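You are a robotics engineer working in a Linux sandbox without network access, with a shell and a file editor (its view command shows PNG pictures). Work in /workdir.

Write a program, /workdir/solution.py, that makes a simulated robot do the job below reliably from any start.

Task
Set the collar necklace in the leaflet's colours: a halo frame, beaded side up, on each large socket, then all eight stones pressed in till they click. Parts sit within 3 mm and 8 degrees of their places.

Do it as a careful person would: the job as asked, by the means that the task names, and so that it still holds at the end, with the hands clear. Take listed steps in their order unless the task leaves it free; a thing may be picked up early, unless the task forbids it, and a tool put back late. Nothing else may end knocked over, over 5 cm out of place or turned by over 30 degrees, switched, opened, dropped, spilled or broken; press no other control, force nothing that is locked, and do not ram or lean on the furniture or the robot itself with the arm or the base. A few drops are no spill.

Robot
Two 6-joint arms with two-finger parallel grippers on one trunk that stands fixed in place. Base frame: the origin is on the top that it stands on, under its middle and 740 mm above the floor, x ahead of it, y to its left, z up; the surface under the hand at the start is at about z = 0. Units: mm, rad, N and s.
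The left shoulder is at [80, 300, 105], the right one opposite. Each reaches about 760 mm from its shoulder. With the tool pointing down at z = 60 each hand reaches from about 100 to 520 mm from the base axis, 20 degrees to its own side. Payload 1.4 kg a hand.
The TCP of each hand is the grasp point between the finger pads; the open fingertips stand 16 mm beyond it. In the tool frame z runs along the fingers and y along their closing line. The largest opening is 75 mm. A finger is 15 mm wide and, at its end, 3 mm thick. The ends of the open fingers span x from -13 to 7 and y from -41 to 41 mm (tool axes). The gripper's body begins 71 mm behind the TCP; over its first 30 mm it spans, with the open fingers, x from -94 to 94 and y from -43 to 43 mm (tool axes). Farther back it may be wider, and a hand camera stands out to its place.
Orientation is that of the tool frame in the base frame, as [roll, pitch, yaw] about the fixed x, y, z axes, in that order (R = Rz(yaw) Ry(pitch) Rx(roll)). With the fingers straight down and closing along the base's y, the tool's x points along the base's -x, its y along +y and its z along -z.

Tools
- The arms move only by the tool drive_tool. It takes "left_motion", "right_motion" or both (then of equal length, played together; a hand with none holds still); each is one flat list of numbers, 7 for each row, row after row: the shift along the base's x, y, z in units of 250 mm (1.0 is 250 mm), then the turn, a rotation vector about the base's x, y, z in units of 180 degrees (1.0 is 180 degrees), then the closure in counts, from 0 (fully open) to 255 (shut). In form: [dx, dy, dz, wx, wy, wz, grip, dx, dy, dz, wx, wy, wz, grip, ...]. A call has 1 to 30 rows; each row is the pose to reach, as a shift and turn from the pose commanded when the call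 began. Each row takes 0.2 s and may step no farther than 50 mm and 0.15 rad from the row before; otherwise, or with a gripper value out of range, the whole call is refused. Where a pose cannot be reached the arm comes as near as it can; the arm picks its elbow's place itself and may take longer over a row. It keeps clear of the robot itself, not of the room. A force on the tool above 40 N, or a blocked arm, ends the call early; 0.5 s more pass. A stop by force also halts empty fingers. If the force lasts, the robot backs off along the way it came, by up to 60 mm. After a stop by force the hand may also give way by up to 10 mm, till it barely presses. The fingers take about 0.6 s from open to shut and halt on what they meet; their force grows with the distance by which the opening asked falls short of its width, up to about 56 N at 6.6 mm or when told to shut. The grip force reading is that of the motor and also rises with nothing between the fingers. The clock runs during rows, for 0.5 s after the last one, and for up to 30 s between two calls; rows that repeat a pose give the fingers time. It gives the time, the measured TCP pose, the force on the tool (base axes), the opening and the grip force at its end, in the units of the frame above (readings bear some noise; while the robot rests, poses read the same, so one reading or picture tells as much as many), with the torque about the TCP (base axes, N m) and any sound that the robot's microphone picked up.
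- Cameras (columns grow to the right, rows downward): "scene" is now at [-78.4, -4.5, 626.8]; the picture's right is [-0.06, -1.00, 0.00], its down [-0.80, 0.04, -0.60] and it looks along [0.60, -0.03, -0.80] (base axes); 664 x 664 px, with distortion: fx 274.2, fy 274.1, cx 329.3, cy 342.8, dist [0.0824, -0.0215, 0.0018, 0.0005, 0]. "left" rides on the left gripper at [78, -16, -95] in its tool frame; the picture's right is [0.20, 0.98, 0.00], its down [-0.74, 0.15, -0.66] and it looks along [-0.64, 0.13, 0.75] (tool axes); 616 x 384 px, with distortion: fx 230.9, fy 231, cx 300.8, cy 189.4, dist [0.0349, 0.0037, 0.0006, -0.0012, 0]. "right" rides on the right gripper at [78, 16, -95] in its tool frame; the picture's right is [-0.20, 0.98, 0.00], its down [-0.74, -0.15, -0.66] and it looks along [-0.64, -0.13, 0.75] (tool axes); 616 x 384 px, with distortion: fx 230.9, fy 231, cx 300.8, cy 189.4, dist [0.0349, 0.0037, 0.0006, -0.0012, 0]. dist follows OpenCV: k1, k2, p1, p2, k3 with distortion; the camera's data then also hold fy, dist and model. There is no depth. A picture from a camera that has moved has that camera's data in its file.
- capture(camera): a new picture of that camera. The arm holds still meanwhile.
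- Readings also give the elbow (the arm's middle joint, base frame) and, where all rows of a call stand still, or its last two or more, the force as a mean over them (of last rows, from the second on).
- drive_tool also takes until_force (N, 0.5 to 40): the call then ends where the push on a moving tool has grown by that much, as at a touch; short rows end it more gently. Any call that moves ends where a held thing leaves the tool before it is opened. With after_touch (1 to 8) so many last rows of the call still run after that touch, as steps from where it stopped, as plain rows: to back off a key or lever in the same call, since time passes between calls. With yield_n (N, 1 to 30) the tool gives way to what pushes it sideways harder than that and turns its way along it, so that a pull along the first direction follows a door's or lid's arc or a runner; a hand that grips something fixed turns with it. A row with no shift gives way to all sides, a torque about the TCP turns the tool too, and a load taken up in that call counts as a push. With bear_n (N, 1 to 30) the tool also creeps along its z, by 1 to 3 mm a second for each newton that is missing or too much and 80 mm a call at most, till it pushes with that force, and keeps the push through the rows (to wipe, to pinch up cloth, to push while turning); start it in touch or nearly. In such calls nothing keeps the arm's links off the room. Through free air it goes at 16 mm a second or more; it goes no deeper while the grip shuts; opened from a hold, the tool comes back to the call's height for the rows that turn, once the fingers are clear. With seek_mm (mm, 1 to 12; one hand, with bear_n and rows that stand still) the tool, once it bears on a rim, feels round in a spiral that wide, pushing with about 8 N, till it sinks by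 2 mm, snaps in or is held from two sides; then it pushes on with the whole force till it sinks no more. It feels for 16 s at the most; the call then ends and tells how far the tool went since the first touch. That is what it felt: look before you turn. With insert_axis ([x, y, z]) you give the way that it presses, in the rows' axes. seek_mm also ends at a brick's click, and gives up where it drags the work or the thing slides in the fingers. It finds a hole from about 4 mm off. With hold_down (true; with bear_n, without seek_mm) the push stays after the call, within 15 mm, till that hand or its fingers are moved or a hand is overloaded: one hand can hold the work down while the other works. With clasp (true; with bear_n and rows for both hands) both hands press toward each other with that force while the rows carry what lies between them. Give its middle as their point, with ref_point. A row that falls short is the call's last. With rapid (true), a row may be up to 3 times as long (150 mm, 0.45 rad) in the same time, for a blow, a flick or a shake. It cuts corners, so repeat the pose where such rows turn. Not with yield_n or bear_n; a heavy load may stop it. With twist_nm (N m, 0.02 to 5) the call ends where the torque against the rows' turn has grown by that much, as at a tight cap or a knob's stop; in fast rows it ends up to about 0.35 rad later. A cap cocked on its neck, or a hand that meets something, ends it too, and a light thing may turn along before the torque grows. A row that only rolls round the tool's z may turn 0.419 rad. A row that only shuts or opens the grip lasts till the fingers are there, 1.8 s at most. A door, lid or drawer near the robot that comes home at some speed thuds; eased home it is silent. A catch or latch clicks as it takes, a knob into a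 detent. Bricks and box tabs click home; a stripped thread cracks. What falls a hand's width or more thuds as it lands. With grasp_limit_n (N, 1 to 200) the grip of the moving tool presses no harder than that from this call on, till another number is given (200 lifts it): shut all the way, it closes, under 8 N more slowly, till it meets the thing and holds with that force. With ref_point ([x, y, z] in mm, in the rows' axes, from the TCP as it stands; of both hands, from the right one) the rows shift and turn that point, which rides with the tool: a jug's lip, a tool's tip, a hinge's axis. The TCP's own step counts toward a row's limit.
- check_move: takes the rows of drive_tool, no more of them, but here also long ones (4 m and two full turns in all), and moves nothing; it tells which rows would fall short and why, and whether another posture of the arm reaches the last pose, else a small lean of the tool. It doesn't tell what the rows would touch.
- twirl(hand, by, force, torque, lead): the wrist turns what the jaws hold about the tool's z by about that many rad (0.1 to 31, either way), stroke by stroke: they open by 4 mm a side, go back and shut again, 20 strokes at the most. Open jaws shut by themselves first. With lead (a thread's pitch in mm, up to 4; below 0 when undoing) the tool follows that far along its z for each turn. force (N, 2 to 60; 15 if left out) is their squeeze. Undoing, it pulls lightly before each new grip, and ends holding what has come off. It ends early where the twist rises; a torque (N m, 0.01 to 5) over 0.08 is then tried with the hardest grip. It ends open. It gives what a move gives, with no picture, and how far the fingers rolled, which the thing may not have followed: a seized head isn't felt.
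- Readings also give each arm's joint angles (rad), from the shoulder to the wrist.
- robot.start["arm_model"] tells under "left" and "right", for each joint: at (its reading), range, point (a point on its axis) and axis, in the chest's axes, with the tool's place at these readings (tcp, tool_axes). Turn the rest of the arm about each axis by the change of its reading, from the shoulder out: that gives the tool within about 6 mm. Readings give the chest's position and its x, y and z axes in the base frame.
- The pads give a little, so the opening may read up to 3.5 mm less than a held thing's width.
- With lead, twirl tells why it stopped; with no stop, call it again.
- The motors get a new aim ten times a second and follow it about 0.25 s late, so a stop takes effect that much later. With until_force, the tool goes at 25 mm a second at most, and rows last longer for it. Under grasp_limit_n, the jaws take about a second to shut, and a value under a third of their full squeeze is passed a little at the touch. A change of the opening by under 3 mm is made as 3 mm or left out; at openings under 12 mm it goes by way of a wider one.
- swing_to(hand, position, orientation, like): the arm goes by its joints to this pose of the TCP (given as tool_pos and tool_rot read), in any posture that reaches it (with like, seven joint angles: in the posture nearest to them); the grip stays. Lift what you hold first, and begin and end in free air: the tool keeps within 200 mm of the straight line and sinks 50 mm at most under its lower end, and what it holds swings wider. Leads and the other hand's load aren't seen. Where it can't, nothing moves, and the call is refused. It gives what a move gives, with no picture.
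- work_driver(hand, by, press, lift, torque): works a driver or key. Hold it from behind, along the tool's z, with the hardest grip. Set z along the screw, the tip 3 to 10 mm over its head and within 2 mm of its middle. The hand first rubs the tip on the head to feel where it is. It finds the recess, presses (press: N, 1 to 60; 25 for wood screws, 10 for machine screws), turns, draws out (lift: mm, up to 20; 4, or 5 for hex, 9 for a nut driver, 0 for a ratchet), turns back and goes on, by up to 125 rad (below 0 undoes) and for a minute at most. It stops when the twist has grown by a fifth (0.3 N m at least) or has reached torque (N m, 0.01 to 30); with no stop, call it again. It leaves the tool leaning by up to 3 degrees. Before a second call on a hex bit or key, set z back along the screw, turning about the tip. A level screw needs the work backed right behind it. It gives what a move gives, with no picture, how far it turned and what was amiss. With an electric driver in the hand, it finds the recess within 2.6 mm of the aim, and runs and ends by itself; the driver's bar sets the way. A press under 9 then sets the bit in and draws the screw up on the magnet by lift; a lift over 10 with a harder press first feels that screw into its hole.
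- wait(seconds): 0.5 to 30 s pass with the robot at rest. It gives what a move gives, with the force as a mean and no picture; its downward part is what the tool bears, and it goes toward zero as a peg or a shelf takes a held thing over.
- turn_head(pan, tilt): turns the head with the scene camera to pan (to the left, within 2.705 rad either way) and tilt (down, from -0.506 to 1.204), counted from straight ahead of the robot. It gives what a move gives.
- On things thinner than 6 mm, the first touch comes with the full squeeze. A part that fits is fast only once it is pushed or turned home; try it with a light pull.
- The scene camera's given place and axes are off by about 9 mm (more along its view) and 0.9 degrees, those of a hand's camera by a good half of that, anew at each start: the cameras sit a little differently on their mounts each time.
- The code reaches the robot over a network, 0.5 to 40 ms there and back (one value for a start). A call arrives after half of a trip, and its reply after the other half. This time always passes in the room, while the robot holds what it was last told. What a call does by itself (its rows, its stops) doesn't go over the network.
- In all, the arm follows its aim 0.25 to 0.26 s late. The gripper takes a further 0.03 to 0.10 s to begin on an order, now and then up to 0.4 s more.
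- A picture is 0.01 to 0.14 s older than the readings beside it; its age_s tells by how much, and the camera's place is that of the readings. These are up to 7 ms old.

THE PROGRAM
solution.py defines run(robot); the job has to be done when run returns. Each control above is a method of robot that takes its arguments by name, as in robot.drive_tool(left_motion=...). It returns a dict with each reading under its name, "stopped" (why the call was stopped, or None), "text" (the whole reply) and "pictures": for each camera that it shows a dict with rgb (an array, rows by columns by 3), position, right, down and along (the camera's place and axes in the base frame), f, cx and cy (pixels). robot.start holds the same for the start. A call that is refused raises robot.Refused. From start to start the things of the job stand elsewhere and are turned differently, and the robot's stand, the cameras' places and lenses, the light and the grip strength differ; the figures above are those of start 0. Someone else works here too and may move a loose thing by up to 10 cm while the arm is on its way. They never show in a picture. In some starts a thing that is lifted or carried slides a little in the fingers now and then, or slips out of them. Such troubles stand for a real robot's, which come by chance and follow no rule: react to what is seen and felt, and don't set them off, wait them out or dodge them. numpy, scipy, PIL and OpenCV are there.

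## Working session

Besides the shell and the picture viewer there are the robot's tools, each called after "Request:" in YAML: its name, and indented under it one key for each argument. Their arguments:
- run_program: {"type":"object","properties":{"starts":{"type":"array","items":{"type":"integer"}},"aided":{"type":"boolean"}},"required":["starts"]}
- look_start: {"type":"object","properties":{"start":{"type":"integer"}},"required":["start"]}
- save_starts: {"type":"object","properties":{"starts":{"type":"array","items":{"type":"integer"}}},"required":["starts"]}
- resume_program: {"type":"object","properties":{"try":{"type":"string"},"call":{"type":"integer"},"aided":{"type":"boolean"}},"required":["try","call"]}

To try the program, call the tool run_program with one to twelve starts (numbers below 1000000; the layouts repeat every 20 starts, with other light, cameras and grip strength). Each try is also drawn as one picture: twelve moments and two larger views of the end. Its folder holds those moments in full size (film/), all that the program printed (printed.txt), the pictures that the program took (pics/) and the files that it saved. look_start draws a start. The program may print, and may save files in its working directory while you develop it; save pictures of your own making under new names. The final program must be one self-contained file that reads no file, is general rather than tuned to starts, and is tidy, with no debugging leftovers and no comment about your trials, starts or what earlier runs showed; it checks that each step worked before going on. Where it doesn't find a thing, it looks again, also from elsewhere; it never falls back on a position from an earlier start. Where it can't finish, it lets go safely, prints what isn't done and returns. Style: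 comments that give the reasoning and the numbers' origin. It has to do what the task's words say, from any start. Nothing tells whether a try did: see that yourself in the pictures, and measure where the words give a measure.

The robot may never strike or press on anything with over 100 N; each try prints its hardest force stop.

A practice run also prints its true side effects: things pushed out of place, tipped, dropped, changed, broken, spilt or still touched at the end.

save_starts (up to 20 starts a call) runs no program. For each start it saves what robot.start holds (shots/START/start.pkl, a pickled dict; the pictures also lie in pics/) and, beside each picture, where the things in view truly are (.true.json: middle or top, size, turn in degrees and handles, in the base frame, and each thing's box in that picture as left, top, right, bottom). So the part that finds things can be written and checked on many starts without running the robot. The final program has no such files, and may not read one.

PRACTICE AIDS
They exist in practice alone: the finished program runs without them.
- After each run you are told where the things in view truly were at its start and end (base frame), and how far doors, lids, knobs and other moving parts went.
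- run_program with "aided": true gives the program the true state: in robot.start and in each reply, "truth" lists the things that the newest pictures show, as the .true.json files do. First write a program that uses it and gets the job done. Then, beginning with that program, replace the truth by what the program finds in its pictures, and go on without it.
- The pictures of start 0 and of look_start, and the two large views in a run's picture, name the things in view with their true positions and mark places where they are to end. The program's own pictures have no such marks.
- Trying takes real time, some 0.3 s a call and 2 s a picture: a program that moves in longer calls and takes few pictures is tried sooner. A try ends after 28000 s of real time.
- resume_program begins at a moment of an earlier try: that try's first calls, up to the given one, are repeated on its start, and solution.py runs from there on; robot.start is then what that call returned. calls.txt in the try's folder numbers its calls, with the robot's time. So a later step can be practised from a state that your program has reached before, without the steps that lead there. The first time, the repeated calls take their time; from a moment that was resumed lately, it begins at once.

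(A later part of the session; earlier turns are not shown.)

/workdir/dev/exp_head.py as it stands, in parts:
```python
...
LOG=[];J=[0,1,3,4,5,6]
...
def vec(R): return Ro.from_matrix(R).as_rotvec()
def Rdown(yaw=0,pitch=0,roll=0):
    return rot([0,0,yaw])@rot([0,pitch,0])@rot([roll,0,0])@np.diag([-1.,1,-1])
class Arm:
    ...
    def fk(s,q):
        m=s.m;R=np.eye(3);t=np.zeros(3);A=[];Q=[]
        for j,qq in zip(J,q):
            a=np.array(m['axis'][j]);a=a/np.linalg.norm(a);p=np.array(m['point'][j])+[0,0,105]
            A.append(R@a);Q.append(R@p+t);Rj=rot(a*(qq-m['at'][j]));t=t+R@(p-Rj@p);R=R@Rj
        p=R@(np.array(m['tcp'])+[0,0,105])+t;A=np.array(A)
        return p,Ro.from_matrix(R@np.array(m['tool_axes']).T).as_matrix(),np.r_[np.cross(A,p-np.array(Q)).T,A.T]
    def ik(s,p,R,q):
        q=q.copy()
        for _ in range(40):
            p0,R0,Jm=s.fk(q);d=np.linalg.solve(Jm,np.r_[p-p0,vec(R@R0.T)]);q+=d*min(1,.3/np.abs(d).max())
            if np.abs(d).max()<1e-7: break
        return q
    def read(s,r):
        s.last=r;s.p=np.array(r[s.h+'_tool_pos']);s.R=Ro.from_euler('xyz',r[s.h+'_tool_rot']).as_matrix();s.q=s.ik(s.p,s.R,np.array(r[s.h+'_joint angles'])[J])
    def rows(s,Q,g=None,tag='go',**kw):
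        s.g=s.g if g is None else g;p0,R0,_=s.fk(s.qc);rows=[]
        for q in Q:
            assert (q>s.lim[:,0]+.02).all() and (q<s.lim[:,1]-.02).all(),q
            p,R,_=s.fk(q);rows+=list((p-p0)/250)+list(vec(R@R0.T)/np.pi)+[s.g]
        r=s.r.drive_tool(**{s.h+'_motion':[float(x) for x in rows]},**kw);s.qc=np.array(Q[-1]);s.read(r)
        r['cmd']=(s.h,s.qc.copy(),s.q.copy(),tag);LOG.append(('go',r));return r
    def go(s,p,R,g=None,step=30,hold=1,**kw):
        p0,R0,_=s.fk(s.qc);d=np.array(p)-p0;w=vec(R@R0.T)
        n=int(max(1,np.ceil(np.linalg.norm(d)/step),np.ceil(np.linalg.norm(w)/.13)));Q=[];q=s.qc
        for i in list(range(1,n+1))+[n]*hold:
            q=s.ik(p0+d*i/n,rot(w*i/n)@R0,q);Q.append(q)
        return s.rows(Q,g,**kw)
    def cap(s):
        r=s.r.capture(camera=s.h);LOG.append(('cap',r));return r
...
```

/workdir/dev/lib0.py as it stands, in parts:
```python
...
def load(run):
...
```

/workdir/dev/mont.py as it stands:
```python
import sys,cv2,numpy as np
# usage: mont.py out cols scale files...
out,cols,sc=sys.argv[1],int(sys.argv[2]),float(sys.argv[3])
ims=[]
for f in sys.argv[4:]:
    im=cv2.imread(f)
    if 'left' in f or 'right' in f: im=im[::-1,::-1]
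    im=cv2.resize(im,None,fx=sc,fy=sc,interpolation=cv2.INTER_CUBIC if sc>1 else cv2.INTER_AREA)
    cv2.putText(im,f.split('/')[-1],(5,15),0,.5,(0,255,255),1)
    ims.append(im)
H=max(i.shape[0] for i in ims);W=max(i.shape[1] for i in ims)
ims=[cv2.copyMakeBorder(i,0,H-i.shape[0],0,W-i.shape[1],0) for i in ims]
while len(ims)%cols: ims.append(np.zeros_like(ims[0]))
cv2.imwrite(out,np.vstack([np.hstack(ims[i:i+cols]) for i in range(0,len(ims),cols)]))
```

Request:
run_program:
  starts: [7,27,47]

```text
start 7: the program ran to its end; ended at 201 s after 249 calls; force stops 0; side effects: none; picture: runs/005_start7/film.png
truly, at the start (base frame, mm): gold halo frame middle [337.0, 133.0, 17.0], turned -90.0 degrees; black halo frame middle [337.0, 189.0, 17.0], turned -90.0 degrees; gold halo frame middle [337.0, -193.0, 17.0], turned -90.0 degrees; black halo frame middle [337.0, -137.0, 17.0], turned -90.0 degrees; gold halo frame middle [281.0, 189.0, 17.0], turned -90.0 degrees; teal snap stone middle [444.0, 22.0, 15.0], turned 51.0 degrees; pink snap stone middle [431.0, 117.0, 15.0], turned 57.0 degrees; purple snap stone middle [348.0, -65.0, 17.0], turned 49.0 degrees; pink snap stone middle [249.0, -68.0, 15.0], turned 131.0 degrees; teal snap stone middle [187.0, -17.0, 15.0], turned 64.0 degrees; white mini snap middle [189.0, 195.0, 14.0], turned 14.0 degrees; red mini snap middle [175.0, -68.0, 18.0], turned -178.0 degrees; white mini snap middle [415.0, -205.0, 14.0], turned -136.0 degrees; necklace project board middle [317.0, -2.0, 9.0], turned -90.0 degrees; collar necklace middle [313.0, -2.0, 11.0], turned -90.0 degrees; necklace leaflet middle [587.0, -2.0, 133.0], turned -90.0 degrees
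truly, at the end (base frame, mm): gold halo frame middle [337.0, 133.0, 17.0], turned -90.0 degrees; black halo frame middle [337.0, 189.0, 17.0], turned -90.0 degrees; gold halo frame middle [337.0, -193.0, 17.0], turned -90.0 degrees; black halo frame middle [337.0, -137.0, 17.0], turned -90.0 degrees; gold halo frame middle [281.0, 189.0, 17.0], turned -90.0 degrees; teal snap stone middle [444.0, 22.0, 15.0], turned 51.0 degrees; pink snap stone middle [431.0, 117.0, 15.0], turned 57.0 degrees; purple snap stone middle [348.0, -65.0, 17.0], turned 49.0 degrees; pink snap stone middle [249.0, -68.0, 15.0], turned 131.0 degrees; teal snap stone middle [187.0, -17.0, 15.0], turned 64.0 degrees; white mini snap middle [189.0, 195.0, 14.0], turned 14.0 degrees; red mini snap middle [175.0, -68.0, 18.0], turned -178.0 degrees; white mini snap middle [415.0, -205.0, 14.0], turned -136.0 degrees; necklace project board middle [317.0, -2.0, 9.0], turned -90.0 degrees; collar necklace middle [313.0, -2.0, 11.0], turned -90.0 degrees; necklace leaflet middle [587.0, -2.0, 133.0], turned -90.0 degrees
 0.9, -1.7], 'right_wrist_torque': [-0.06, -0.06, -0.04], 'right_grip_width': 0.0, 'right_gripper_force': 40.9}
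[ 0.1  -0.43 -1.25  0.23  0.14 -0.11]
{'stopped': "stopped in row 11 (right hand): the force on the tool changed by as much as was asked; the commanded pose now lies on the row's line, as far along as the tool got", 'time_s': 180.1, 'right_tool_pos': [328.3, -379.7, 15.3], 'right_tool_rot': [3.14, -0.001, 3.14], 'right_contact_force': [-2.3, -0.3, -0.4], 'right_wrist_torque': [-0.04, -0.04, 0.03], 'right_grip_width': 0.0, 'right_gripper_force': 41.1, 'stopped in row 11 (right hand)': "the force on the tool changed by as much as was asked; the commanded pose now lies on the row's line, as far along as the tool got"}
{'stopped': None, 'time_s': 181.3, 'right_tool_pos': [328.3, -379.9, 15.4], 'right_tool_rot': [3.138, 0.0, 3.138], 'right_contact_force': [0.8, 1.9, 0.6], 'right_mean force': [0.95, 0.19, 0.27], 'right_wrist_torque': [-0.09, 0.0, -0.06], 'right_grip_width': 0.0, 'right_gripper_force': 41.4}
{'stopped': None, 'time_s': 182.2, 'right_tool_pos': [325.7, -379.3, 29.5], 'right_tool_rot': [3.133, -0.021, 3.138], 'right_contact_force': [-2.1, 0.2, -2.6], 'right_wrist_torque': [-0.04, -0.04, -0.02], 'right_grip_width': 0.0, 'right_gripper_force': 41.2}
[ 0.19 -0.72 -0.65  0.08  0.18 -0.02]
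{'stopped': "stopped in row 12 (right hand): the force on the tool changed by as much as was asked; the commanded pose now lies on the row's line, as far along as the tool got", 'time_s': 185.2, 'right_tool_pos': [329.0, -379.6, 16.2], 'right_tool_rot': [3.14, -0.002, 3.141], 'right_contact_force': [1.7, -2.0, 0.7], 'right_wrist_torque': [0.05, 0.09, 0.05], 'right_grip_width': 0.0, 'right_gripper_force': 41.6, 'stopped in row 12 (right hand)': "the force on the tool changed by as much as was asked; the commanded pose now lies on the row's line, as far along as the tool got"}
{'stopped': None, 'time_s': 186.3, 'right_tool_pos': [328.5, -380.0, 15.7], 'right_tool_rot': [3.136, -0.005, 3.138], 'right_contact_force': [-1.2, 0.3, 0.0], 'right_mean force': [-1.87, 0.91, -0.1], 'right_wrist_torque': [-0.04, 0.02, 0.02], 'right_grip_width': 0.0, 'right_gripper_force': 41.5}
{'stopped': None, 'time_s': 187.3, 'right_tool_pos': [327.2, -379.8, 27.2], 'right_tool_rot': [3.133, -0.023, -3.142], 'right_contact_force': [0.3, 0.2, -1.7], 'right_wrist_torque': [-0.04, -0.03, -0.04], 'right_grip_width': 0.0, 'right_gripper_force': 41.3}
[ 0.17 -1.31 -0.46  0.37  0.15  0.14]

start 27: the program ran to its end; ended at 28 s after 34 calls; force stops 0; side effects: none; picture: runs/005_start27/film.png
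truly, at the start (base frame, mm): gold halo frame middle [337.0, 133.0, 17.0], turned -90.0 degrees; black halo frame middle [337.0, 189.0, 17.0], turned -90.0 degrees; gold halo frame middle [337.0, -193.0, 17.0], turned -90.0 degrees; black halo frame middle [337.0, -137.0, 17.0], turned -90.0 degrees; gold halo frame middle [281.0, 189.0, 17.0], turned -90.0 degrees; teal snap stone middle [444.0, 22.0, 15.0], turned 51.0 degrees; pink snap stone middle [431.0, 117.0, 15.0], turned 57.0 degrees; purple snap stone middle [348.0, -65.0, 17.0], turned 49.0 degrees; pink snap stone middle [249.0, -68.0, 15.0], turned 131.0 degrees; teal snap stone middle [187.0, -17.0, 15.0], turned 64.0 degrees; white mini snap middle [189.0, 195.0, 14.0], turned 14.0 degrees; red mini snap middle [175.0, -68.0, 18.0], turned -178.0 degrees; white mini snap middle [415.0, -205.0, 14.0], turned -136.0 degrees; necklace project board middle [317.0, -2.0, 9.0], turned -90.0 degrees; collar necklace middle [313.0, -2.0, 11.0], turned -90.0 degrees; necklace leaflet middle [587.0, -2.0, 133.0], turned -90.0 degrees
truly, at the end (base frame, mm): gold halo frame middle [337.0, 133.0, 17.0], turned -90.0 degrees; black halo frame middle [337.0, 189.0, 17.0], turned -90.0 degrees; gold halo frame middle [337.0, -193.0, 17.0], turned -90.0 degrees; black halo frame middle [337.0, -137.0, 17.0], turned -90.0 degrees; gold halo frame middle [281.0, 189.0, 17.0], turned -90.0 degrees; teal snap stone middle [444.0, 22.0, 15.0], turned 51.0 degrees; pink snap stone middle [431.0, 117.0, 15.0], turned 57.0 degrees; purple snap stone middle [348.0, -65.0, 17.0], turned 49.0 degrees; pink snap stone middle [249.0, -68.0, 15.0], turned 131.0 degrees; teal snap stone middle [187.0, -17.0, 15.0],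 turned 64.0 degrees; white mini snap middle [189.0, 195.0, 14.0], turned 14.0 degrees; red mini snap middle [175.0, -68.0, 18.0], turned -178.0 degrees; white mini snap middle [415.0, -205.0, 14.0], turned -136.0 degrees; necklace project board middle [317.0, -2.0, 9.0], turned -90.0 degrees; collar necklace middle [313.0, -2.0, 11.0], turned -90.0 degrees

start 47: the program ran to its end; ended at 27 s after 34 calls; force stops 0; side effects: none; picture: runs/005_start47/film.png
truly, at the start (base frame, mm): gold halo frame middle [337.0, 133.0, 17.0], turned -90.0 degrees; black halo frame middle [337.0, 189.0, 17.0], turned -90.0 degrees; gold halo frame middle [337.0, -193.0, 17.0], turned -90.0 degrees; black halo frame middle [337.0, -137.0, 17.0], turned -90.0 degrees; gold halo frame middle [281.0, 189.0, 17.0], turned -90.0 degrees; teal snap stone middle [444.0, 22.0, 15.0], turned 51.0 degrees; pink snap stone middle [431.0, 117.0, 15.0], turned 57.0 degrees; purple snap stone middle [348.0, -65.0, 17.0], turned 49.0 degrees; pink snap stone middle [249.0, -68.0, 15.0], turned 131.0 degrees; teal snap stone middle [187.0, -17.0, 15.0], turned 64.0 degrees; white mini snap middle [189.0, 195.0, 14.0], turned 14.0 degrees; red mini snap middle [175.0, -68.0, 18.0], turned -178.0 degrees; white mini snap middle [415.0, -205.0, 14.0], turned -136.0 degrees; necklace project board middle [317.0, -2.0, 9.0], turned -90.0 degrees; collar necklace middle [313.0, -2.0, 11.0], turned -90.0 degrees; necklace leaflet middle [587.0, -2.0, 133.0], turned -90.0 degrees
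truly, at the end (base frame, mm): gold halo frame middle [337.0, 133.0, 17.0], turned -90.0 degrees; black halo frame middle [337.0, 189.0, 17.0], turned -90.0 degrees; gold halo frame middle [337.0, -193.0, 17.0], turned -90.0 degrees; black halo frame middle [337.0, -137.0, 17.0], turned -90.0 degrees; gold halo frame middle [281.0, 189.0, 17.0], turned -90.0 degrees; teal snap stone middle [444.0, 22.0, 15.0], turned 51.0 degrees; pink snap stone middle [431.0, 117.0, 15.0], turned 57.0 degrees; purple snap stone middle [348.0, -65.0, 17.0], turned 49.0 degrees; pink snap stone middle [249.0, -68.0, 15.0], turned 131.0 degrees; teal snap stone middle [187.0, -17.0, 15.0], turned 64.0 degrees; white mini snap middle [189.0, 195.0, 14.0], turned 14.0 degrees; red mini snap middle [175.0, -68.0, 18.0], turned -178.0 degrees; white mini snap middle [415.0, -205.0, 14.0], turned -136.0 degrees; necklace project board middle [317.0, -2.0, 9.0], turned -90.0 degrees; collar necklace middle [313.0, -2.0, 11.0], turned -90.0 degrees
```

```bash
cd /workdir; python3 - <<'EOF'
import pickle,numpy as np
np.set_printoptions(precision=2,suppress=True,linewidth=200)
st,L=pickle.load(open('runs/005_start7/log.pkl','rb'))
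try:
    import matplotlib; print('mpl')
except Exception as e: print(e)
for j in range(6):
    R=[r for t,r in L if t=='go' and r['cmd'][3]==f'j{j}']
    qc=np.degrees([r['cmd'][1] for r in R]);q=np.degrees([r['cmd'][2] for r in R]);q0=qc[15]
    print('j',j,'cmd',(qc-q0)[:,j]);print('    got',(q-q0)[:,j]);print('    others range',np.ptp(np.delete(q,j,1),axis=0),'mean err',np.delete((q-qc).mean(0),j))
print([ (r['cmd'][0][0],r[r['cmd'][0]+'_grip_width']) for t,r in L if t=='go'][:18])
EOF
head -4 runs/005_start7/printed.txt | cut -c1-420; ls runs/005_start7/pics | grep png | tr '\n' ' '; ls -l --time-style=full-iso runs/005_start*/solution.py runs/005_start*/log.pkl
```

```text
No module named 'matplotlib'
j 0 cmd [ 0.17  0.34  0.52  0.69  0.86  1.03  1.2   1.38  1.2   1.03  0.86  0.69  0.52  0.34  0.17  0.   -0.17 -0.34 -0.52 -0.69 -0.86 -1.03 -1.2  -1.38 -1.2  -1.03 -0.86 -0.69 -0.52 -0.34 -0.17  0.  ]
    got [-0.27  0.12  0.26  0.52  0.64  0.83  0.94  1.07  1.06  1.04  0.79  0.79  0.75  0.66  0.5   0.31  0.13  0.06 -0.15 -0.31 -0.55 -0.77 -0.92 -0.93 -0.94 -0.89 -0.83 -0.7  -0.63 -0.54 -0.45 -0.21]
    others range [0.36 0.46 0.32 0.33 0.27] mean err [-0.71  0.54 -0.37 -0.24  0.12]
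j 1 cmd [ 0.17  0.34  0.52  0.69  0.86  1.03  1.2   1.38  1.2   1.03  0.86  0.69  0.52  0.34  0.17  0.   -0.17 -0.34 -0.52 -0.69 -0.86 -1.03 -1.2  -1.38 -1.2  -1.03 -0.86 -0.69 -0.52 -0.34 -0.17  0.  ]
    got [-0.67 -0.58 -0.53 -0.17 -0.12 -0.06  0.31  0.29  0.26  0.23  0.29  0.28  0.21  0.22  0.18  0.2   0.29  0.19  0.12  0.2  -0.07 -0.13 -0.04 -0.1  -0.15 -0.17 -0.39 -0.39 -0.42 -0.25 -0.29 -0.3 ]
    others range [0.19 0.73 0.6  0.22 0.16] mean err [-0.16  0.27 -0.18 -0.14  0.05]
j 2 cmd [ 0.17  0.34  0.52  0.69  0.86  1.03  1.2   1.38  1.2   1.03  0.86  0.69  0.52  0.34  0.17  0.   -0.17 -0.34 -0.52 -0.69 -0.86 -1.03 -1.2  -1.38 -1.2  -1.03 -0.86 -0.69 -0.52 -0.34 -0.17  0.  ]
    got [ 0.21  0.37  0.48  0.42  0.86  0.86  0.99  1.16  1.22  1.16  1.08  0.85  0.79  0.28  0.28  0.2   0.19  0.07  0.02 -0.44 -0.51 -0.93 -1.   -1.11 -0.98 -1.09 -0.57 -0.66 -0.58 -0.52 -0.58 -0.12]
    others range [0.15 0.25 0.57 0.13 0.13] mean err [-0.11 -0.25 -0.03 -0.05  0.08]
j 3 cmd [ 0.34  0.69  1.03  1.38  1.72  2.06  2.41  2.75  2.41  2.06  1.72  1.38  1.03  0.69  0.34  0.   -0.34 -0.69 -1.03 -1.38 -1.72 -2.06 -2.41 -2.75 -2.41 -2.06 -1.72 -1.38 -1.03 -0.69 -0.34  0.  ]
    got [-0.02  0.08  0.69  1.01  1.34  2.12  2.    2.55  2.57  1.91  2.02  1.46  1.44  1.12  0.86  0.41  0.16 -0.21 -0.77 -1.   -1.62 -1.56 -2.03 -2.69 -2.64 -2.44 -1.81 -1.81 -1.26 -0.68 -0.84 -0.41]
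    others range [0.14 0.21 0.52 0.14 0.21] mean err [-0.09 -0.18  0.14 -0.04  0.08]
j 4 cmd [ 0.34  0.69  1.03  1.38  1.72  2.06  2.41  2.75  2.41  2.06  1.72  1.38  1.03  0.69  0.34  0.   -0.34 -0.69 -1.03 -1.38 -1.72 -2.06 -2.41 -2.75 -2.41 -2.06 -1.72 -1.38 -1.03 -0.69 -0.34  0.  ]
    got [ 0.05  0.05  0.61  0.78  1.27  1.66  1.85  2.02  2.02  2.02  2.02  1.61  1.2   1.02  0.74  0.5   0.11 -0.2  -0.37 -0.91 -1.19 -1.71 -1.95 -2.12 -2.12 -2.   -2.12 -1.59 -1.3  -1.3  -0.9  -0.73]
    others range [0.25 0.16 0.27 0.63 0.19] mean err [-0.06 -0.19  0.1   0.01  0.08]
j 5 cmd [ 0.34  0.69  1.03  1.38  1.72  2.06  2.41  2.75  2.41  2.06  1.72  1.38  1.03  0.69  0.34  0.   -0.34 -0.69 -1.03 -1.38 -1.72 -2.06 -2.41 -2.75 -2.41 -2.06 -1.72 -1.38 -1.03 -0.69 -0.34  0.  ]
    got [ 0.14  0.46  0.47  0.48  1.14  1.74  1.68  2.31  2.24  2.03  2.03  1.8   1.14  1.14  0.56  0.56  0.03 -0.37 -0.67 -1.22 -1.25 -1.88 -1.88 -2.45 -2.33 -2.45 -2.19 -2.04 -1.53 -1.47 -0.84 -0.85]
    others range [0.16 0.13 0.24 0.16 0.17] mean err [-0.12 -0.14  0.05  0.02 -0.38]
[('r', 75.0), ('r', 75.0), ('r', 60.0), ('r', 46.1), ('r', 30.9), ('r', 16.0), ('r', 8.0), ('r', 0.0), ('r', 74.6), ('l', 75.0), ('l', 75.0), ('l', 60.0), ('l', 46.1), ('l', 30.9), ('l', 16.0), ('l', 8.0), ('l', 0.0), ('l', 75.0)]
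{'stopped': "stopped in row 10 (right hand): the force on the tool changed by as much as was asked; the commanded pose now lies on the row's line, as far along as the tool got", 'time_s': 175.4, 'right_tool_pos': [332.3, -380.5, 15.4], 'right_tool_rot': [-3.133, 0.007, -3.142], 'right_contact_force': [1.4, 0.5, 0.9], 'right_wrist_torque': [0.03, 0.04, -0.02], 'right_grip_width': 0.0, 'right_gripper_force': 41.6, 'sto
{'stopped': None, 'time_s': 176.6, 'right_tool_pos': [331.9, -380.6, 15.4], 'right_tool_rot': [-3.134, 0.005, 3.14], 'right_contact_force': [0.2, 1.2, -0.1], 'right_mean force': [0.13, 0.26, 0.16], 'right_wrist_torque': [-0.06, -0.05, -0.02], 'right_grip_width': 0.0, 'right_gripper_force': 41.7}
{'stopped': None, 'time_s': 177.5, 'right_tool_pos': [323.4, -378.3, 28.7], 'right_tool_rot': [3.133, -0.024, 3.138], 'right_contact_force': [0.4, 0.9, -1.7], 'right_wrist_torque': [-0.06, -0.06, -0.04], 'right_grip_width': 0.0, 'right_gripper_force': 40.9}
[ 0.1  -0.43 -1.25  0.23  0.14 -0.11]
000_left.png 000_right.png 000_scene.png 003_right.png 005_right.png 008_right.png 010_right.png 012_right.png 014_right.png 017_right.png 019_right.png 022_left.png 025_left.png 027_left.png 029_left.png 031_left.png 034_left.png 036_left.png 038_left.png 259_right.png 263_right.png 268_right.png 275_left.png 277_left.png 279_left.png -rw-r--r-- 1 agent agent 14150299 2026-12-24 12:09:01.827033403 +0000 runs/005_start27/log.pkl
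-rw-r--r-- 1 agent agent     3695 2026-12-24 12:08:48.033043412 +0000 runs/005_start27/solution.py
-rw-r--r-- 1 agent agent 14150337 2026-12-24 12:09:02.191033416 +0000 runs/005_start47/log.pkl
-rw-r--r-- 1 agent agent     3695 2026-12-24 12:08:47.981696385 +0000 runs/005_start47/solution.py
-rw-r--r-- 1 agent agent 18852251 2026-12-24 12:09:47.811035083 +0000 runs/005_start7/log.pkl
-rw-r--r-- 1 agent agent     3695 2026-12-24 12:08:47.720927431 +0000 runs/005_start7/solution.py
```

```bash
cd /workdir; python3 - <<'EOF'
import pickle,numpy as np
np.set_printoptions(precision=2,suppress=True,linewidth=200)
st,L=pickle.load(open('runs/005_start7/log.pkl','rb'))
for j in (5,0):
    R=[r for t,r in L if t=='go' and r['cmd'][3]==f'j{j}']
    for r in R[:16]: print(j,r['right_tool_pos'],np.degrees(r['cmd'][2]-r['cmd'][1]),r['right_joint angles'],r['right_contact_force'],r['time_s'])
EOF
P=runs/005_start7/pics; python3 dev/mont.py /tmp/a.png 3 1 $P/003_right.png $P/012_right.png $P/017_right.png $P/022_left.png $P/031_left.png $P/259_right.png $P/275_left.png $P/277_left.png $P/279_left.png
```

```text
5 [328.9, -29.5, 80.8] [-0.06 -0.22  0.17 -0.03 -0.49 -0.21] [0.764, 0.614, 0.0, 1.194, 1.332, 1.562, 0.168] [-1.3, -0.8, 0.7] 146.0
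5 [328.9, -29.5, 80.7] [-0.02 -0.2   0.16 -0.02 -0.32 -0.23] [0.766, 0.614, 0.0, 1.194, 1.332, 1.566, 0.175] [0.0, -0.7, 0.5] 146.8
5 [329.3, -29.8, 80.7] [-0.12 -0.19  0.15 -0.02 -0.37 -0.56] [0.764, 0.614, 0.0, 1.194, 1.332, 1.564, 0.175] [0.2, -1.0, 0.1] 147.5
5 [329.4, -29.9, 80.7] [-0.12 -0.18  0.13 -0.01 -0.32 -0.9 ] [0.764, 0.614, 0.0, 1.194, 1.332, 1.566, 0.175] [0.3, 0.0, -0.2] 148.2
5 [329.0, -29.4, 80.7] [-0.15 -0.22  0.19 -0.05 -0.43 -0.58] [0.764, 0.614, 0.0, 1.194, 1.332, 1.564, 0.187] [-1.1, -0.4, -0.1] 148.9
5 [328.7, -29.0, 80.7] [-0.12 -0.22  0.19 -0.05 -0.37 -0.32] [0.764, 0.614, 0.0, 1.194, 1.332, 1.564, 0.197] [0.5, -1.2, -0.2] 149.6
5 [328.8, -29.0, 80.7] [-0.12 -0.19  0.15 -0.03 -0.37 -0.73] [0.764, 0.614, 0.0, 1.194, 1.332, 1.564, 0.195] [-0.9, 0.2, 0.2] 150.3
5 [328.9, -28.6, 80.8] [-0.18 -0.15  0.06  0.   -0.43 -0.44] [0.763, 0.614, 0.0, 1.194, 1.332, 1.564, 0.208] [-0.8, -0.5, 0.0] 151.0
5 [328.8, -28.6, 80.9] [-0.14 -0.15  0.03  0.04 -0.37 -0.17] [0.764, 0.614, 0.0, 1.194, 1.332, 1.564, 0.206] [0.3, 1.2, 0.2] 151.8
5 [328.9, -28.8, 80.8] [-0.17 -0.17  0.09 -0.01 -0.43 -0.03] [0.764, 0.616, 0.0, 1.194, 1.332, 1.564, 0.201] [-1.0, -1.8, -1.3] 152.5
5 [328.9, -28.8, 80.8] [-0.17 -0.17  0.09 -0.01 -0.43  0.31] [0.764, 0.616, 0.0, 1.194, 1.332, 1.564, 0.201] [-1.1, -0.9, -0.1] 153.2
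5 [329.0, -28.9, 80.8] [-0.17 -0.16  0.07 -0.   -0.43  0.43] [0.764, 0.616, 0.0, 1.194, 1.332, 1.564, 0.199] [-0.6, -0.1, -0.3] 153.9
5 [329.3, -29.3, 80.8] [-0.14 -0.13  0.03  0.03 -0.37  0.11] [0.764, 0.616, 0.0, 1.194, 1.332, 1.564, 0.187] [-0.3, -0.6, -1.0] 154.6
5 [329.3, -29.3, 80.8] [-0.14 -0.13  0.03  0.03 -0.37  0.45] [0.764, 0.616, 0.0, 1.194, 1.332, 1.564, 0.187] [-1.3, -0.7, -1.1] 155.3
5 [329.5, -29.6, 80.8] [-0.15 -0.13  0.03  0.02 -0.43  0.21] [0.764, 0.616, 0.0, 1.194, 1.332, 1.564, 0.176] [-1.1, -0.6, -0.7] 156.0
5 [329.5, -29.6, 80.8] [-0.15 -0.13  0.03  0.02 -0.43  0.56] [0.764, 0.616, 0.0, 1.194, 1.332, 1.564, 0.176] [-1.0, -1.0, 0.9] 156.8
0 [329.6, -30.6, 82.6] [-0.44 -0.94  0.83 -0.55 -0.5   0.22] [0.761, 0.599, 0.0, 1.211, 1.319, 1.562, 0.171] [-3.8, -4.6, -1.9] 31.3
0 [328.4, -29.0, 82.4] [-0.22 -0.7   0.49 -0.31 -0.29  0.2 ] [0.768, 0.606, 0.0, 1.203, 1.325, 1.566, 0.169] [0.6, 0.9, 1.2] 32.0
0 [328.0, -28.4, 82.5] [-0.26 -0.71  0.48 -0.33 -0.23  0.22] [0.771, 0.606, 0.0, 1.203, 1.325, 1.566, 0.169] [-0.8, -1.3, 0.0] 32.8
0 [326.5, -27.4, 82.5] [-0.16 -0.8   0.62 -0.39 -0.23  0.2 ] [0.775, 0.606, 0.0, 1.203, 1.325, 1.567, 0.169] [-2.8, -3.4, -1.1] 33.5
0 [326.1, -26.7, 82.4] [-0.22 -0.74  0.55 -0.37 -0.23  0.21] [0.777, 0.606, 0.0, 1.203, 1.325, 1.567, 0.169] [-0.6, -1.7, 0.5] 34.2
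0 [325.1, -25.9, 82.5] [-0.2  -0.77  0.58 -0.37 -0.23  0.22] [0.78, 0.606, 0.0, 1.203, 1.325, 1.567, 0.169] [-0.4, -2.6, 0.0] 34.9
0 [324.6, -25.4, 82.5] [-0.27 -0.77  0.58 -0.37 -0.23  0.22] [0.782, 0.606, 0.0, 1.203, 1.325, 1.567, 0.169] [-1.4, -2.1, -1.4] 35.6
0 [324.0, -24.8, 82.2] [-0.3  -0.76  0.63 -0.43 -0.23  0.12] [0.785, 0.606, 0.0, 1.203, 1.325, 1.567, 0.169] [-1.4, -1.7, -0.3] 36.3
0 [324.0, -24.9, 82.1] [-0.14 -0.78  0.68 -0.47 -0.23  0.11] [0.784, 0.606, 0.0, 1.203, 1.325, 1.567, 0.169] [-1.1, -1.3, -0.9] 37.0
0 [324.2, -25.0, 82.1] [ 0.   -0.76  0.65 -0.45 -0.23  0.09] [0.784, 0.606, 0.0, 1.201, 1.325, 1.567, 0.169] [-2.7, -3.2, -0.7] 37.8
0 [325.5, -25.9, 82.2] [-0.07 -0.7   0.53 -0.39 -0.23  0.18] [0.78, 0.606, 0.0, 1.203, 1.325, 1.567, 0.169] [-0.4, -0.4, 1.8] 38.5
0 [325.2, -26.1, 82.3] [ 0.11 -0.67  0.48 -0.26 -0.25  0.19] [0.78, 0.606, 0.0, 1.201, 1.326, 1.567, 0.169] [-4.0, -3.8, -1.6] 39.2
0 [325.6, -26.2, 82.3] [ 0.24 -0.73  0.57 -0.39 -0.23  0.15] [0.778, 0.606, 0.0, 1.203, 1.325, 1.567, 0.169] [-1.0, -0.6, 0.5] 39.9
0 [325.8, -26.9, 82.4] [ 0.32 -0.7   0.51 -0.26 -0.25  0.05] [0.778, 0.606, 0.0, 1.201, 1.326, 1.567, 0.168] [-3.4, -3.2, -1.6] 40.6
0 [326.7, -27.5, 82.4] [ 0.33 -0.65  0.43 -0.23 -0.25  0.06] [0.775, 0.606, 0.0, 1.201, 1.326, 1.567, 0.169] [-2.3, -2.6, -0.5] 41.3
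0 [327.6, -28.4, 82.4] [ 0.31 -0.78  0.61 -0.4  -0.23  0.11] [0.771, 0.606, 0.0, 1.201, 1.325, 1.567, 0.168] [-0.8, -0.8, 0.0] 42.0
```

View /tmp/a.png

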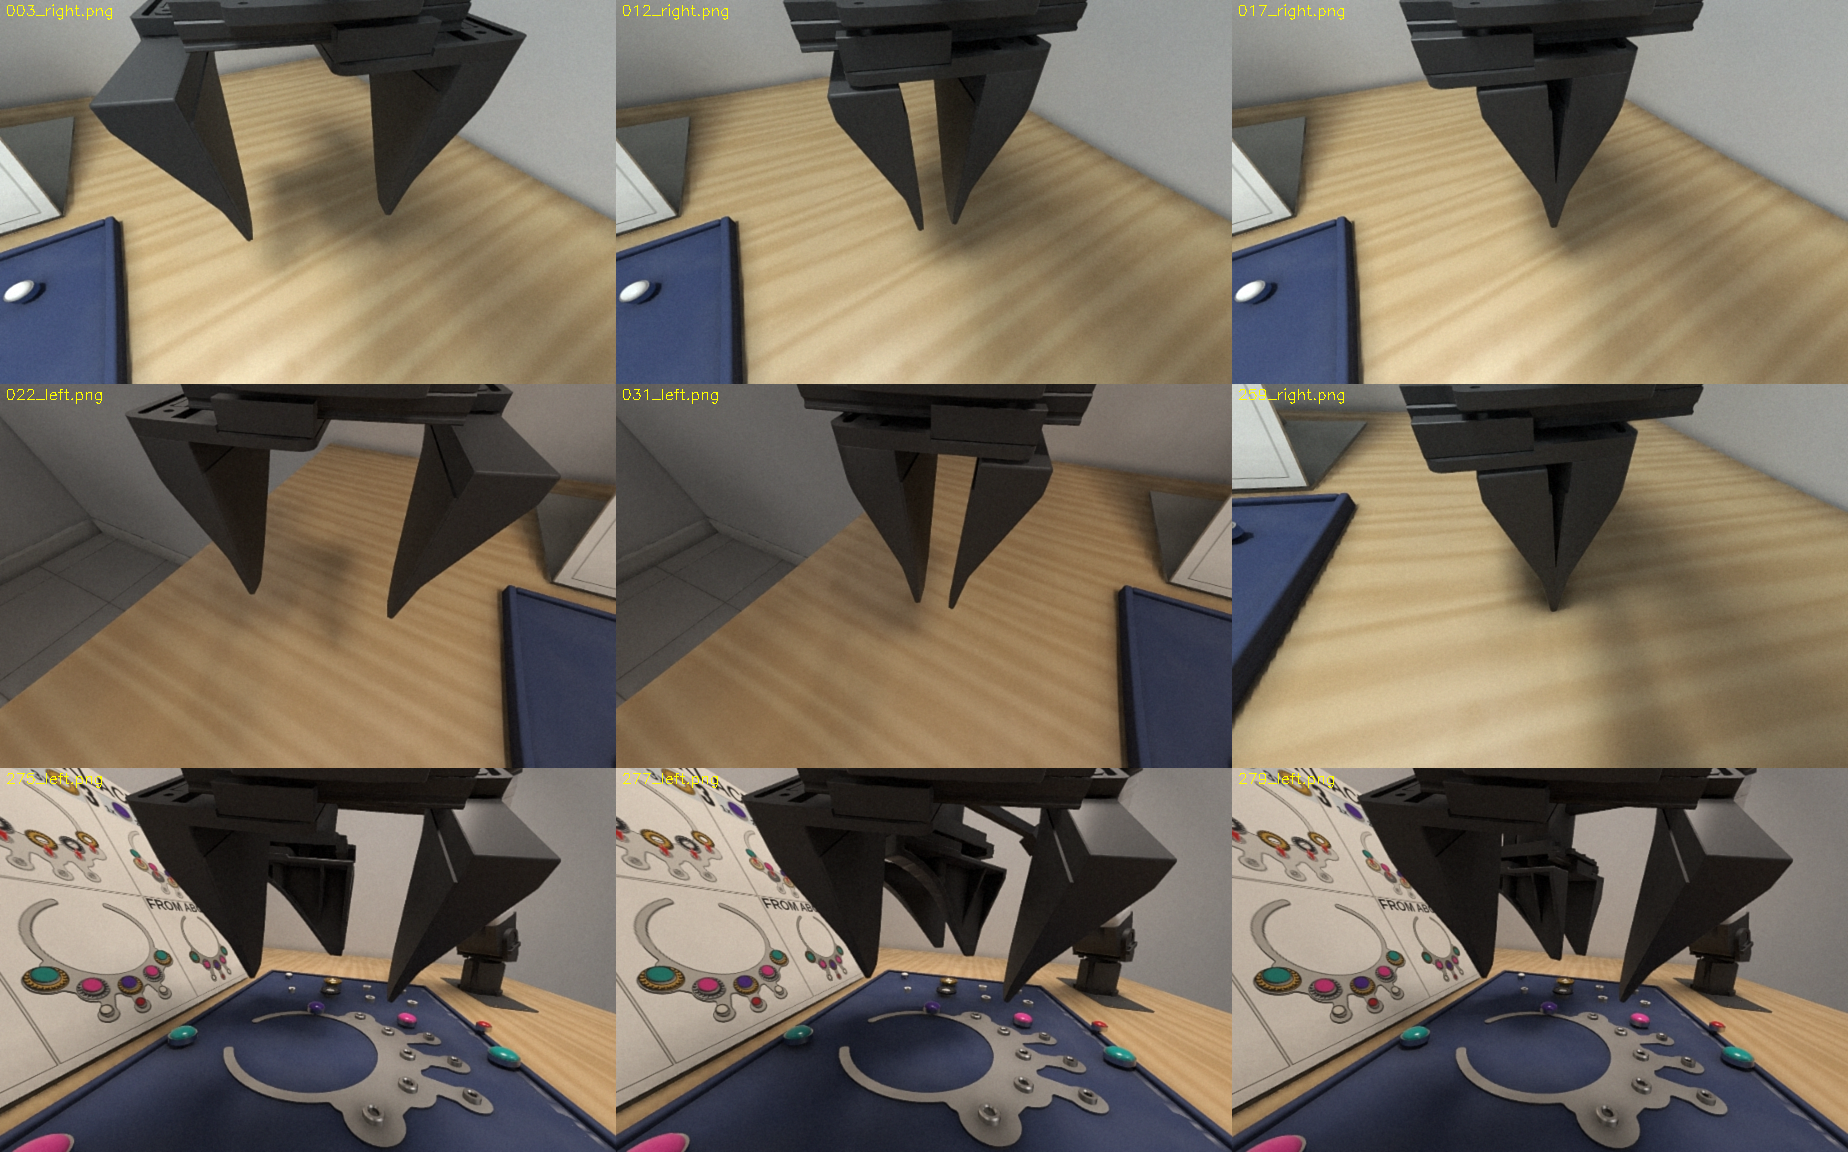

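```bash
cd /workdir; cat > dev/kp.py <<'EOF'
exec(open('/workdir/dev/exp_head.py').read())
class Rb: pass
st,L=pickle.load(open('runs/005_start7/log.pkl','rb'))
rb=Rb();rb.start=st;A=Arm(rb,'right')
E=[];T=[]
for t,r in L:
    if t=='go' and r['cmd'][3][0]=='j':
        q=np.array(r['right_joint angles'])[J];Jm=A.fk(q)[2];Jm[:3]/=1000
        T.append(Jm.T@np.r_[r['right_contact_force'],r['right_wrist_torque']]);E.append(r['cmd'][1]-q)
E=np.array(E);T=np.array(T)
for j in range(6):
    s=slice(32*j,32*j+32);c=np.polyfit(E[s,j],-T[s,j],1);print(j,c,np.std(np.polyval(c,E[s,j])+T[s,j]).round(3),np.degrees(E[s,j]))
    print('     ',-T[s,j])
m=st['arm_model']['right'];print(A.fk(np.array([0,0,np.pi/2,np.pi/2,np.pi/2,0]))[2])
EOF
python3 dev/kp.py
```

```text
0 [28.25  0.03] 0.162 [ 0.48  0.25  0.25  0.19  0.25  0.25  0.31  0.31  0.19  0.02  0.08 -0.1  -0.15 -0.32 -0.32 -0.27 -0.38 -0.32 -0.38 -0.38 -0.32 -0.32 -0.27 -0.44 -0.21 -0.1  -0.04  0.02
  0.08  0.19  0.36  0.19]
      [ 0.24 -0.07  0.11  0.15  0.31  0.62  0.13  0.04  0.04  0.11  0.03 -0.06 -0.13 -0.05  0.05  0.01 -0.13  0.08 -0.04 -0.09 -0.26 -0.25 -0.47 -0.17 -0.26 -0.07 -0.19  0.29
  0.12 -0.05  0.19  0.33]
1 [ 3.15 -0.14] 0.417 [ 0.77  0.83  1.    0.89  0.95  1.12  0.89  1.06  0.89  0.72  0.54  0.37  0.2   0.03 -0.03 -0.2  -0.37 -0.54 -0.72 -0.89 -0.77 -0.95 -1.12 -1.17 -1.   -0.83 -0.49 -0.31
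 -0.14 -0.09  0.09  0.26]
      [-0.23 -0.46 -0.02 -0.12  0.03  0.29 -0.06  0.06 -0.05 -0.05 -0.46  0.19 -0.57 -0.53  0.09  0.2  -0.42 -0.58  0.59 -1.34  0.34  0.16 -0.11 -0.48 -0.09 -0.3   0.65 -0.17
  0.49 -1.   -0.26 -0.15]
2 [116.17   0.06] 0.831 [-0.05 -0.11  0.06  0.24  0.01  0.01  0.24  0.12 -0.05 -0.11 -0.28 -0.05 -0.22  0.12 -0.05 -0.22 -0.39 -0.57 -0.57 -0.22 -0.39 -0.17 -0.17 -0.34 -0.17  0.01 -0.11  0.06
  0.12  0.29  0.29  0.18]
      [ 0.54 -0.31 -1.4   0.25  1.14  0.95  0.13  0.73  0.03 -1.1  -1.25 -0.54 -0.88  0.44 -0.67 -1.52  0.86 -0.64 -1.36  0.7  -1.44  0.76 -1.68 -1.63  1.68  0.55 -0.39  0.5
  0.65  0.2   0.84  0.84]
3 [55.31 -0.3 ] 0.608 [ 0.27  0.62  0.39  0.22  0.39 -0.01  0.45  0.27 -0.13  0.1  -0.36 -0.18 -0.53 -0.47 -0.41 -0.47 -0.47 -0.53 -0.3  -0.3  -0.07 -0.41 -0.24 -0.13  0.22  0.39  0.04  0.39
  0.22  0.04  0.39  0.45]
      [ 0.24 -0.17  0.71 -0.25 -1.37 -1.5   0.15 -0.66 -0.93 -0.41 -1.75 -0.73 -0.75 -0.98 -0.86 -0.58 -0.63 -0.84  0.5  -0.15  0.28 -0.95 -0.22  0.43  1.26 -0.13 -0.7   0.49
  0.29 -0.52  0.4   0.68]
4 [ 9.37 -0.02] 0.084 [ 0.21  0.56  0.5   0.67  0.44  0.44  0.61  0.67  0.33  0.04 -0.3  -0.25 -0.25 -0.3  -0.48 -0.53 -0.48 -0.48 -0.65 -0.36 -0.53 -0.36 -0.42 -0.53 -0.19  0.04  0.38  0.21
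  0.27  0.61  0.56  0.67]
      [ 0.06  0.03  0.21 -0.02  0.14  0.03  0.14  0.11  0.05 -0.05 -0.06  0.1  -0.08 -0.07 -0.14  0.   -0.19 -0.19 -0.09 -0.04 -0.07 -0.15 -0.2  -0.16 -0.05 -0.05  0.1   0.01
  0.14  0.12  0.04 -0.18]
5 [ 4.42 -0.02] 0.036 [ 0.25  0.19  0.53  0.88  0.53  0.3   0.76  0.36  0.13  0.07 -0.27 -0.5  -0.16 -0.5  -0.21 -0.56 -0.33 -0.38 -0.38 -0.16 -0.5  -0.21 -0.56 -0.33 -0.1   0.36  0.53  0.65
  0.48  0.76  0.48  0.82]
      [-0.01  0.08  0.07  0.04  0.04  0.11  0.03  0.03 -0.08 -0.03 -0.   -0.04 -0.05 -0.08 -0.05 -0.03 -0.03 -0.09 -0.06 -0.1  -0.06 -0.06 -0.01 -0.02 -0.02 -0.01  0.03  0.01
  0.02  0.02  0.04  0.04]
[[  -0.     83.67 -180.37 -240.33   -0.02   -0.  ]
 [ 221.     -0.01    0.02    0.02 -166.34   43.96]
 [   0.   -201.   -201.02   43.98    0.03   -0.  ]
 [   0.      0.      0.      0.     -1.     -0.  ]
 [   0.      1.      1.      1.      0.     -0.  ]
 [   1.      0.     -0.     -0.      0.     -1.  ]]
```

```bash
cd /workdir; cat dev/exp_head.py > solution.py; cat >> solution.py <<'EOF'
def run(robot):
    A=Arm(robot,'right')
    def sh(tag,r):
        q=A.q;Jm=A.fk(q)[2];Jm[:3]/=1000;F=r.get('right_mean force',r['right_contact_force'])
        print(tag,A.p,np.degrees(vec(A.R@Rdown().T)),'F',np.array(F),'e',np.degrees(A.qc-q),'tau',-Jm.T@np.r_[F,r['right_wrist_torque']],r['stopped'],round(r['time_s']))
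    def touch():
        A.go([430,-330,35],Rdown(),g=255,hold=3);p0=A.fk(A.qc)[0]
        r=A.go([430,-330,0],Rdown(),step=3,hold=0,until_force=3)
        A.qc=A.ik(np.array([430,-330,A.p[2]]),Rdown(),A.q);sh('touch',{**r,'stopped':None})
    touch();z=A.p[2]
    for d in (5,10,15,20,30,40): sh(f'cart{d}',A.go([430,-330,z-d],Rdown(),hold=4,step=5))
    A.cap();touch()
    q0=A.qc.copy();Jm=A.fk(q0)[2]
    for f in (3,6,10,15,20,25):
        sh(f'joint{f}',A.rows([q0+Jm[2]*-f/1000/np.array([80,80,80,40,10,10])]*4))
    A.cap();touch()
    for f in (5,10,20,30):
        r=A.rows([A.qc]*10,bear_n=f);sh(f'bear{f}',r);print(r['text'].split('right_elbow')[1][:400].split('chest')[0]);A.cap()
    sh('still',A.rows([A.qc]*4))
    sh('up',A.go([430,-330,60],Rdown(),hold=4))
    pickle.dump((robot.start,LOG),open('log.pkl','wb'))
EOF
```

```text
(no output)
```

Request:
run_program:
  starts: [7]

```text
start 7: the program ran to its end; ended at 40 s after 30 calls; force stops 0; side effects: none; picture: runs/006_start7/film.png
truly, at the start (base frame, mm): gold halo frame middle [337.0, 133.0, 17.0], turned -90.0 degrees; black halo frame middle [337.0, 189.0, 17.0], turned -90.0 degrees; gold halo frame middle [337.0, -193.0, 17.0], turned -90.0 degrees; black halo frame middle [337.0, -137.0, 17.0], turned -90.0 degrees; gold halo frame middle [281.0, 189.0, 17.0], turned -90.0 degrees; teal snap stone middle [444.0, 22.0, 15.0], turned 51.0 degrees; pink snap stone middle [431.0, 117.0, 15.0], turned 57.0 degrees; purple snap stone middle [348.0, -65.0, 17.0], turned 49.0 degrees; pink snap stone middle [249.0, -68.0, 15.0], turned 131.0 degrees; teal snap stone middle [187.0, -17.0, 15.0], turned 64.0 degrees; white mini snap middle [189.0, 195.0, 14.0],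 turned 14.0 degrees; red mini snap middle [175.0, -68.0, 18.0], turned -178.0 degrees; white mini snap middle [415.0, -205.0, 14.0], turned -136.0 degrees; necklace project board middle [317.0, -2.0, 9.0], turned -90.0 degrees; collar necklace middle [313.0, -2.0, 11.0], turned -90.0 degrees; necklace leaflet middle [587.0, -2.0, 133.0], turned -90.0 degrees
truly, at the end (base frame, mm): gold halo frame middle [337.0, 133.0, 17.0], turned -90.0 degrees; black halo frame middle [337.0, 189.0, 17.0], turned -90.0 degrees; gold halo frame middle [337.0, -193.0, 17.0], turned -90.0 degrees; black halo frame middle [337.0, -137.0, 17.0], turned -90.0 degrees; gold halo frame middle [281.0, 189.0, 17.0], turned -90.0 degrees; teal snap stone middle [444.0, 22.0, 15.0], turned 51.0 degrees; pink snap stone middle [431.0, 117.0, 15.0], turned 57.0 degrees; purple snap stone middle [348.0, -65.0, 17.0], turned 49.0 degrees; pink snap stone middle [249.0, -68.0, 15.0], turned 131.0 degrees; teal snap stone middle [187.0, -17.0, 15.0], turned 64.0 degrees; white mini snap middle [189.0, 195.0, 14.0], turned 14.0 degrees; red mini snap middle [175.0, -68.0, 18.0], turned -178.0 degrees; white mini snap middle [415.0, -205.0, 14.0], turned -136.0 degrees; necklace project board middle [317.0, -2.0, 9.0], turned -90.0 degrees; collar necklace middle [313.0, -2.0, 11.0], turned -90.0 degrees; necklace leaflet middle [587.0, -2.0, 133.0], turned -90.0 degrees
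25  0.26  0.26  0.06 -0.11  0.03] None 16
joint3 [ 430.7 -326.6   27.2] [ 0.2  -0.63 -0.2 ] F [ 0.57 -0.06  1.18] e [-0.35  1.09 -0.76  1.29  0.19 -0.56] tau [ 0.03  0.45  0.4   0.08  0.   -0.02] None 18
joint6 [ 428.7 -326.1   22.9] [ 0.21  0.23 -0.15] F [-2.12  0.17  0.92] e [-0.43  1.23 -0.49  1.02  0.08 -0.58] tau [ 0.03  0.16 -0.44 -0.54  0.   -0.05] None 19
joint10 [ 425.8 -326.1   15.7] [ 0.32  1.26 -0.09] F [-0.71  0.    1.36] e [-0.39  1.45 -0.52  1.14  0.06 -0.49] tau [ 0.03  0.41  0.05 -0.24  0.01 -0.01] None 20
joint15 [ 425.6 -326.2   15.1] [ 0.38  1.37 -0.1 ] F [ 0.85 -0.01  6.63] e [-0.36  2.6   0.21  0.8   0.01 -0.45] tau [ 0.01  2.41  1.57 -0.1  -0.02 -0.03] None 22
joint20 [ 425.5 -325.9   14.6] [ 0.38  1.37 -0.1 ] F [ 1.04 -0.24 10.63] e [-0.4   3.85  0.83  0.6  -0.08 -0.49] tau [ 0.06  3.85  2.45 -0.21 -0.03  0.01] None 23
joint25 [ 425.5 -326.3   14.3] [ 0.38  1.72 -0.21] F [ 0.65  0.01 15.12] e [-0.34  4.75  2.01 -0.14 -0.19 -0.55] tau [ 0.01  5.47  3.27 -0.45  0.01 -0.03] None 24
touch [ 429.4 -326.7   22.3] [ 0.26  0.8  -0.09] F [0.2 0.6 0.2] e [-0.35 -0.62  0.86 -1.05  0.21 -0.45] tau [-0.22  0.07  0.08  0.02  0.08 -0.04] None 27
bear5 [ 430.  -326.4   15.2] [ 0.21  0.29 -0.09] F [3.2  0.02 4.68] e [-0.41 -0.65 -0.67  1.02  0.19 -0.5 ] tau [-0.08  1.84  1.81  0.47  0.02 -0.01] None 30
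: [232.1, -311.0, 321.1]
right joints allow a turn about the tool's z of: [2.094, -2.094]

bear10 [ 429.9 -326.3   14.8] [ 0.21  0.23 -0.09] F [ 6.3  -0.22 10.67] e [-0.42 -0.59 -0.84  1.19  0.19 -0.51] tau [-0.1   4.21  3.95  0.93  0.03  0.03] None 32
: [232.1, -311.0, 321.1]
right joints allow a turn about the tool's z of: [2.094, -2.094]

bear20 [ 429.5 -326.1   13.9] [ 0.21 -0.63  0.04] F [ 4.74 -0.23 17.86] e [-0.44  0.28 -2.32  2.65  0.25 -0.4 ] tau [-0.09  6.52  4.89  0.23  0.    0.06] None 34
: [229.0, -311.1, 323.0]
right joints allow a turn about the tool's z of: [2.094, -2.094]

bear30 [ 427.6 -326.3   11.7] [ 0.21 -0.92 -0.02] F [ 2.27  0.02 26.28] e [-0.38  0.83 -3.67  3.74  0.27 -0.4 ] tau [-0.05  9.17  5.81 -0.71 -0.06 -0.03] None 37
: [227.1, -311.0, 324.0]
right joints allow a turn about the tool's z of: [2.094, -2.094]

still [ 427.6 -326.3   11.7] [ 0.21 -0.92 -0.02] F [ 1.08 -0.18 28.33] e [-0.38  0.83 -3.67  3.74  0.27 -0.4 ] tau [ 0.05  9.76  5.85 -1.08 -0.07 -0.01] None 38
up [ 429.6 -325.9   14.6] [ 0.09 -1.2   0.03] F [-5.66  0.2  10.41] e [-0.5  -0.66 -9.27 11.12  0.17 -0.46] tau [ 0.06  3.14  0.37 -1.77 -0.05  0.  ] None 40
```

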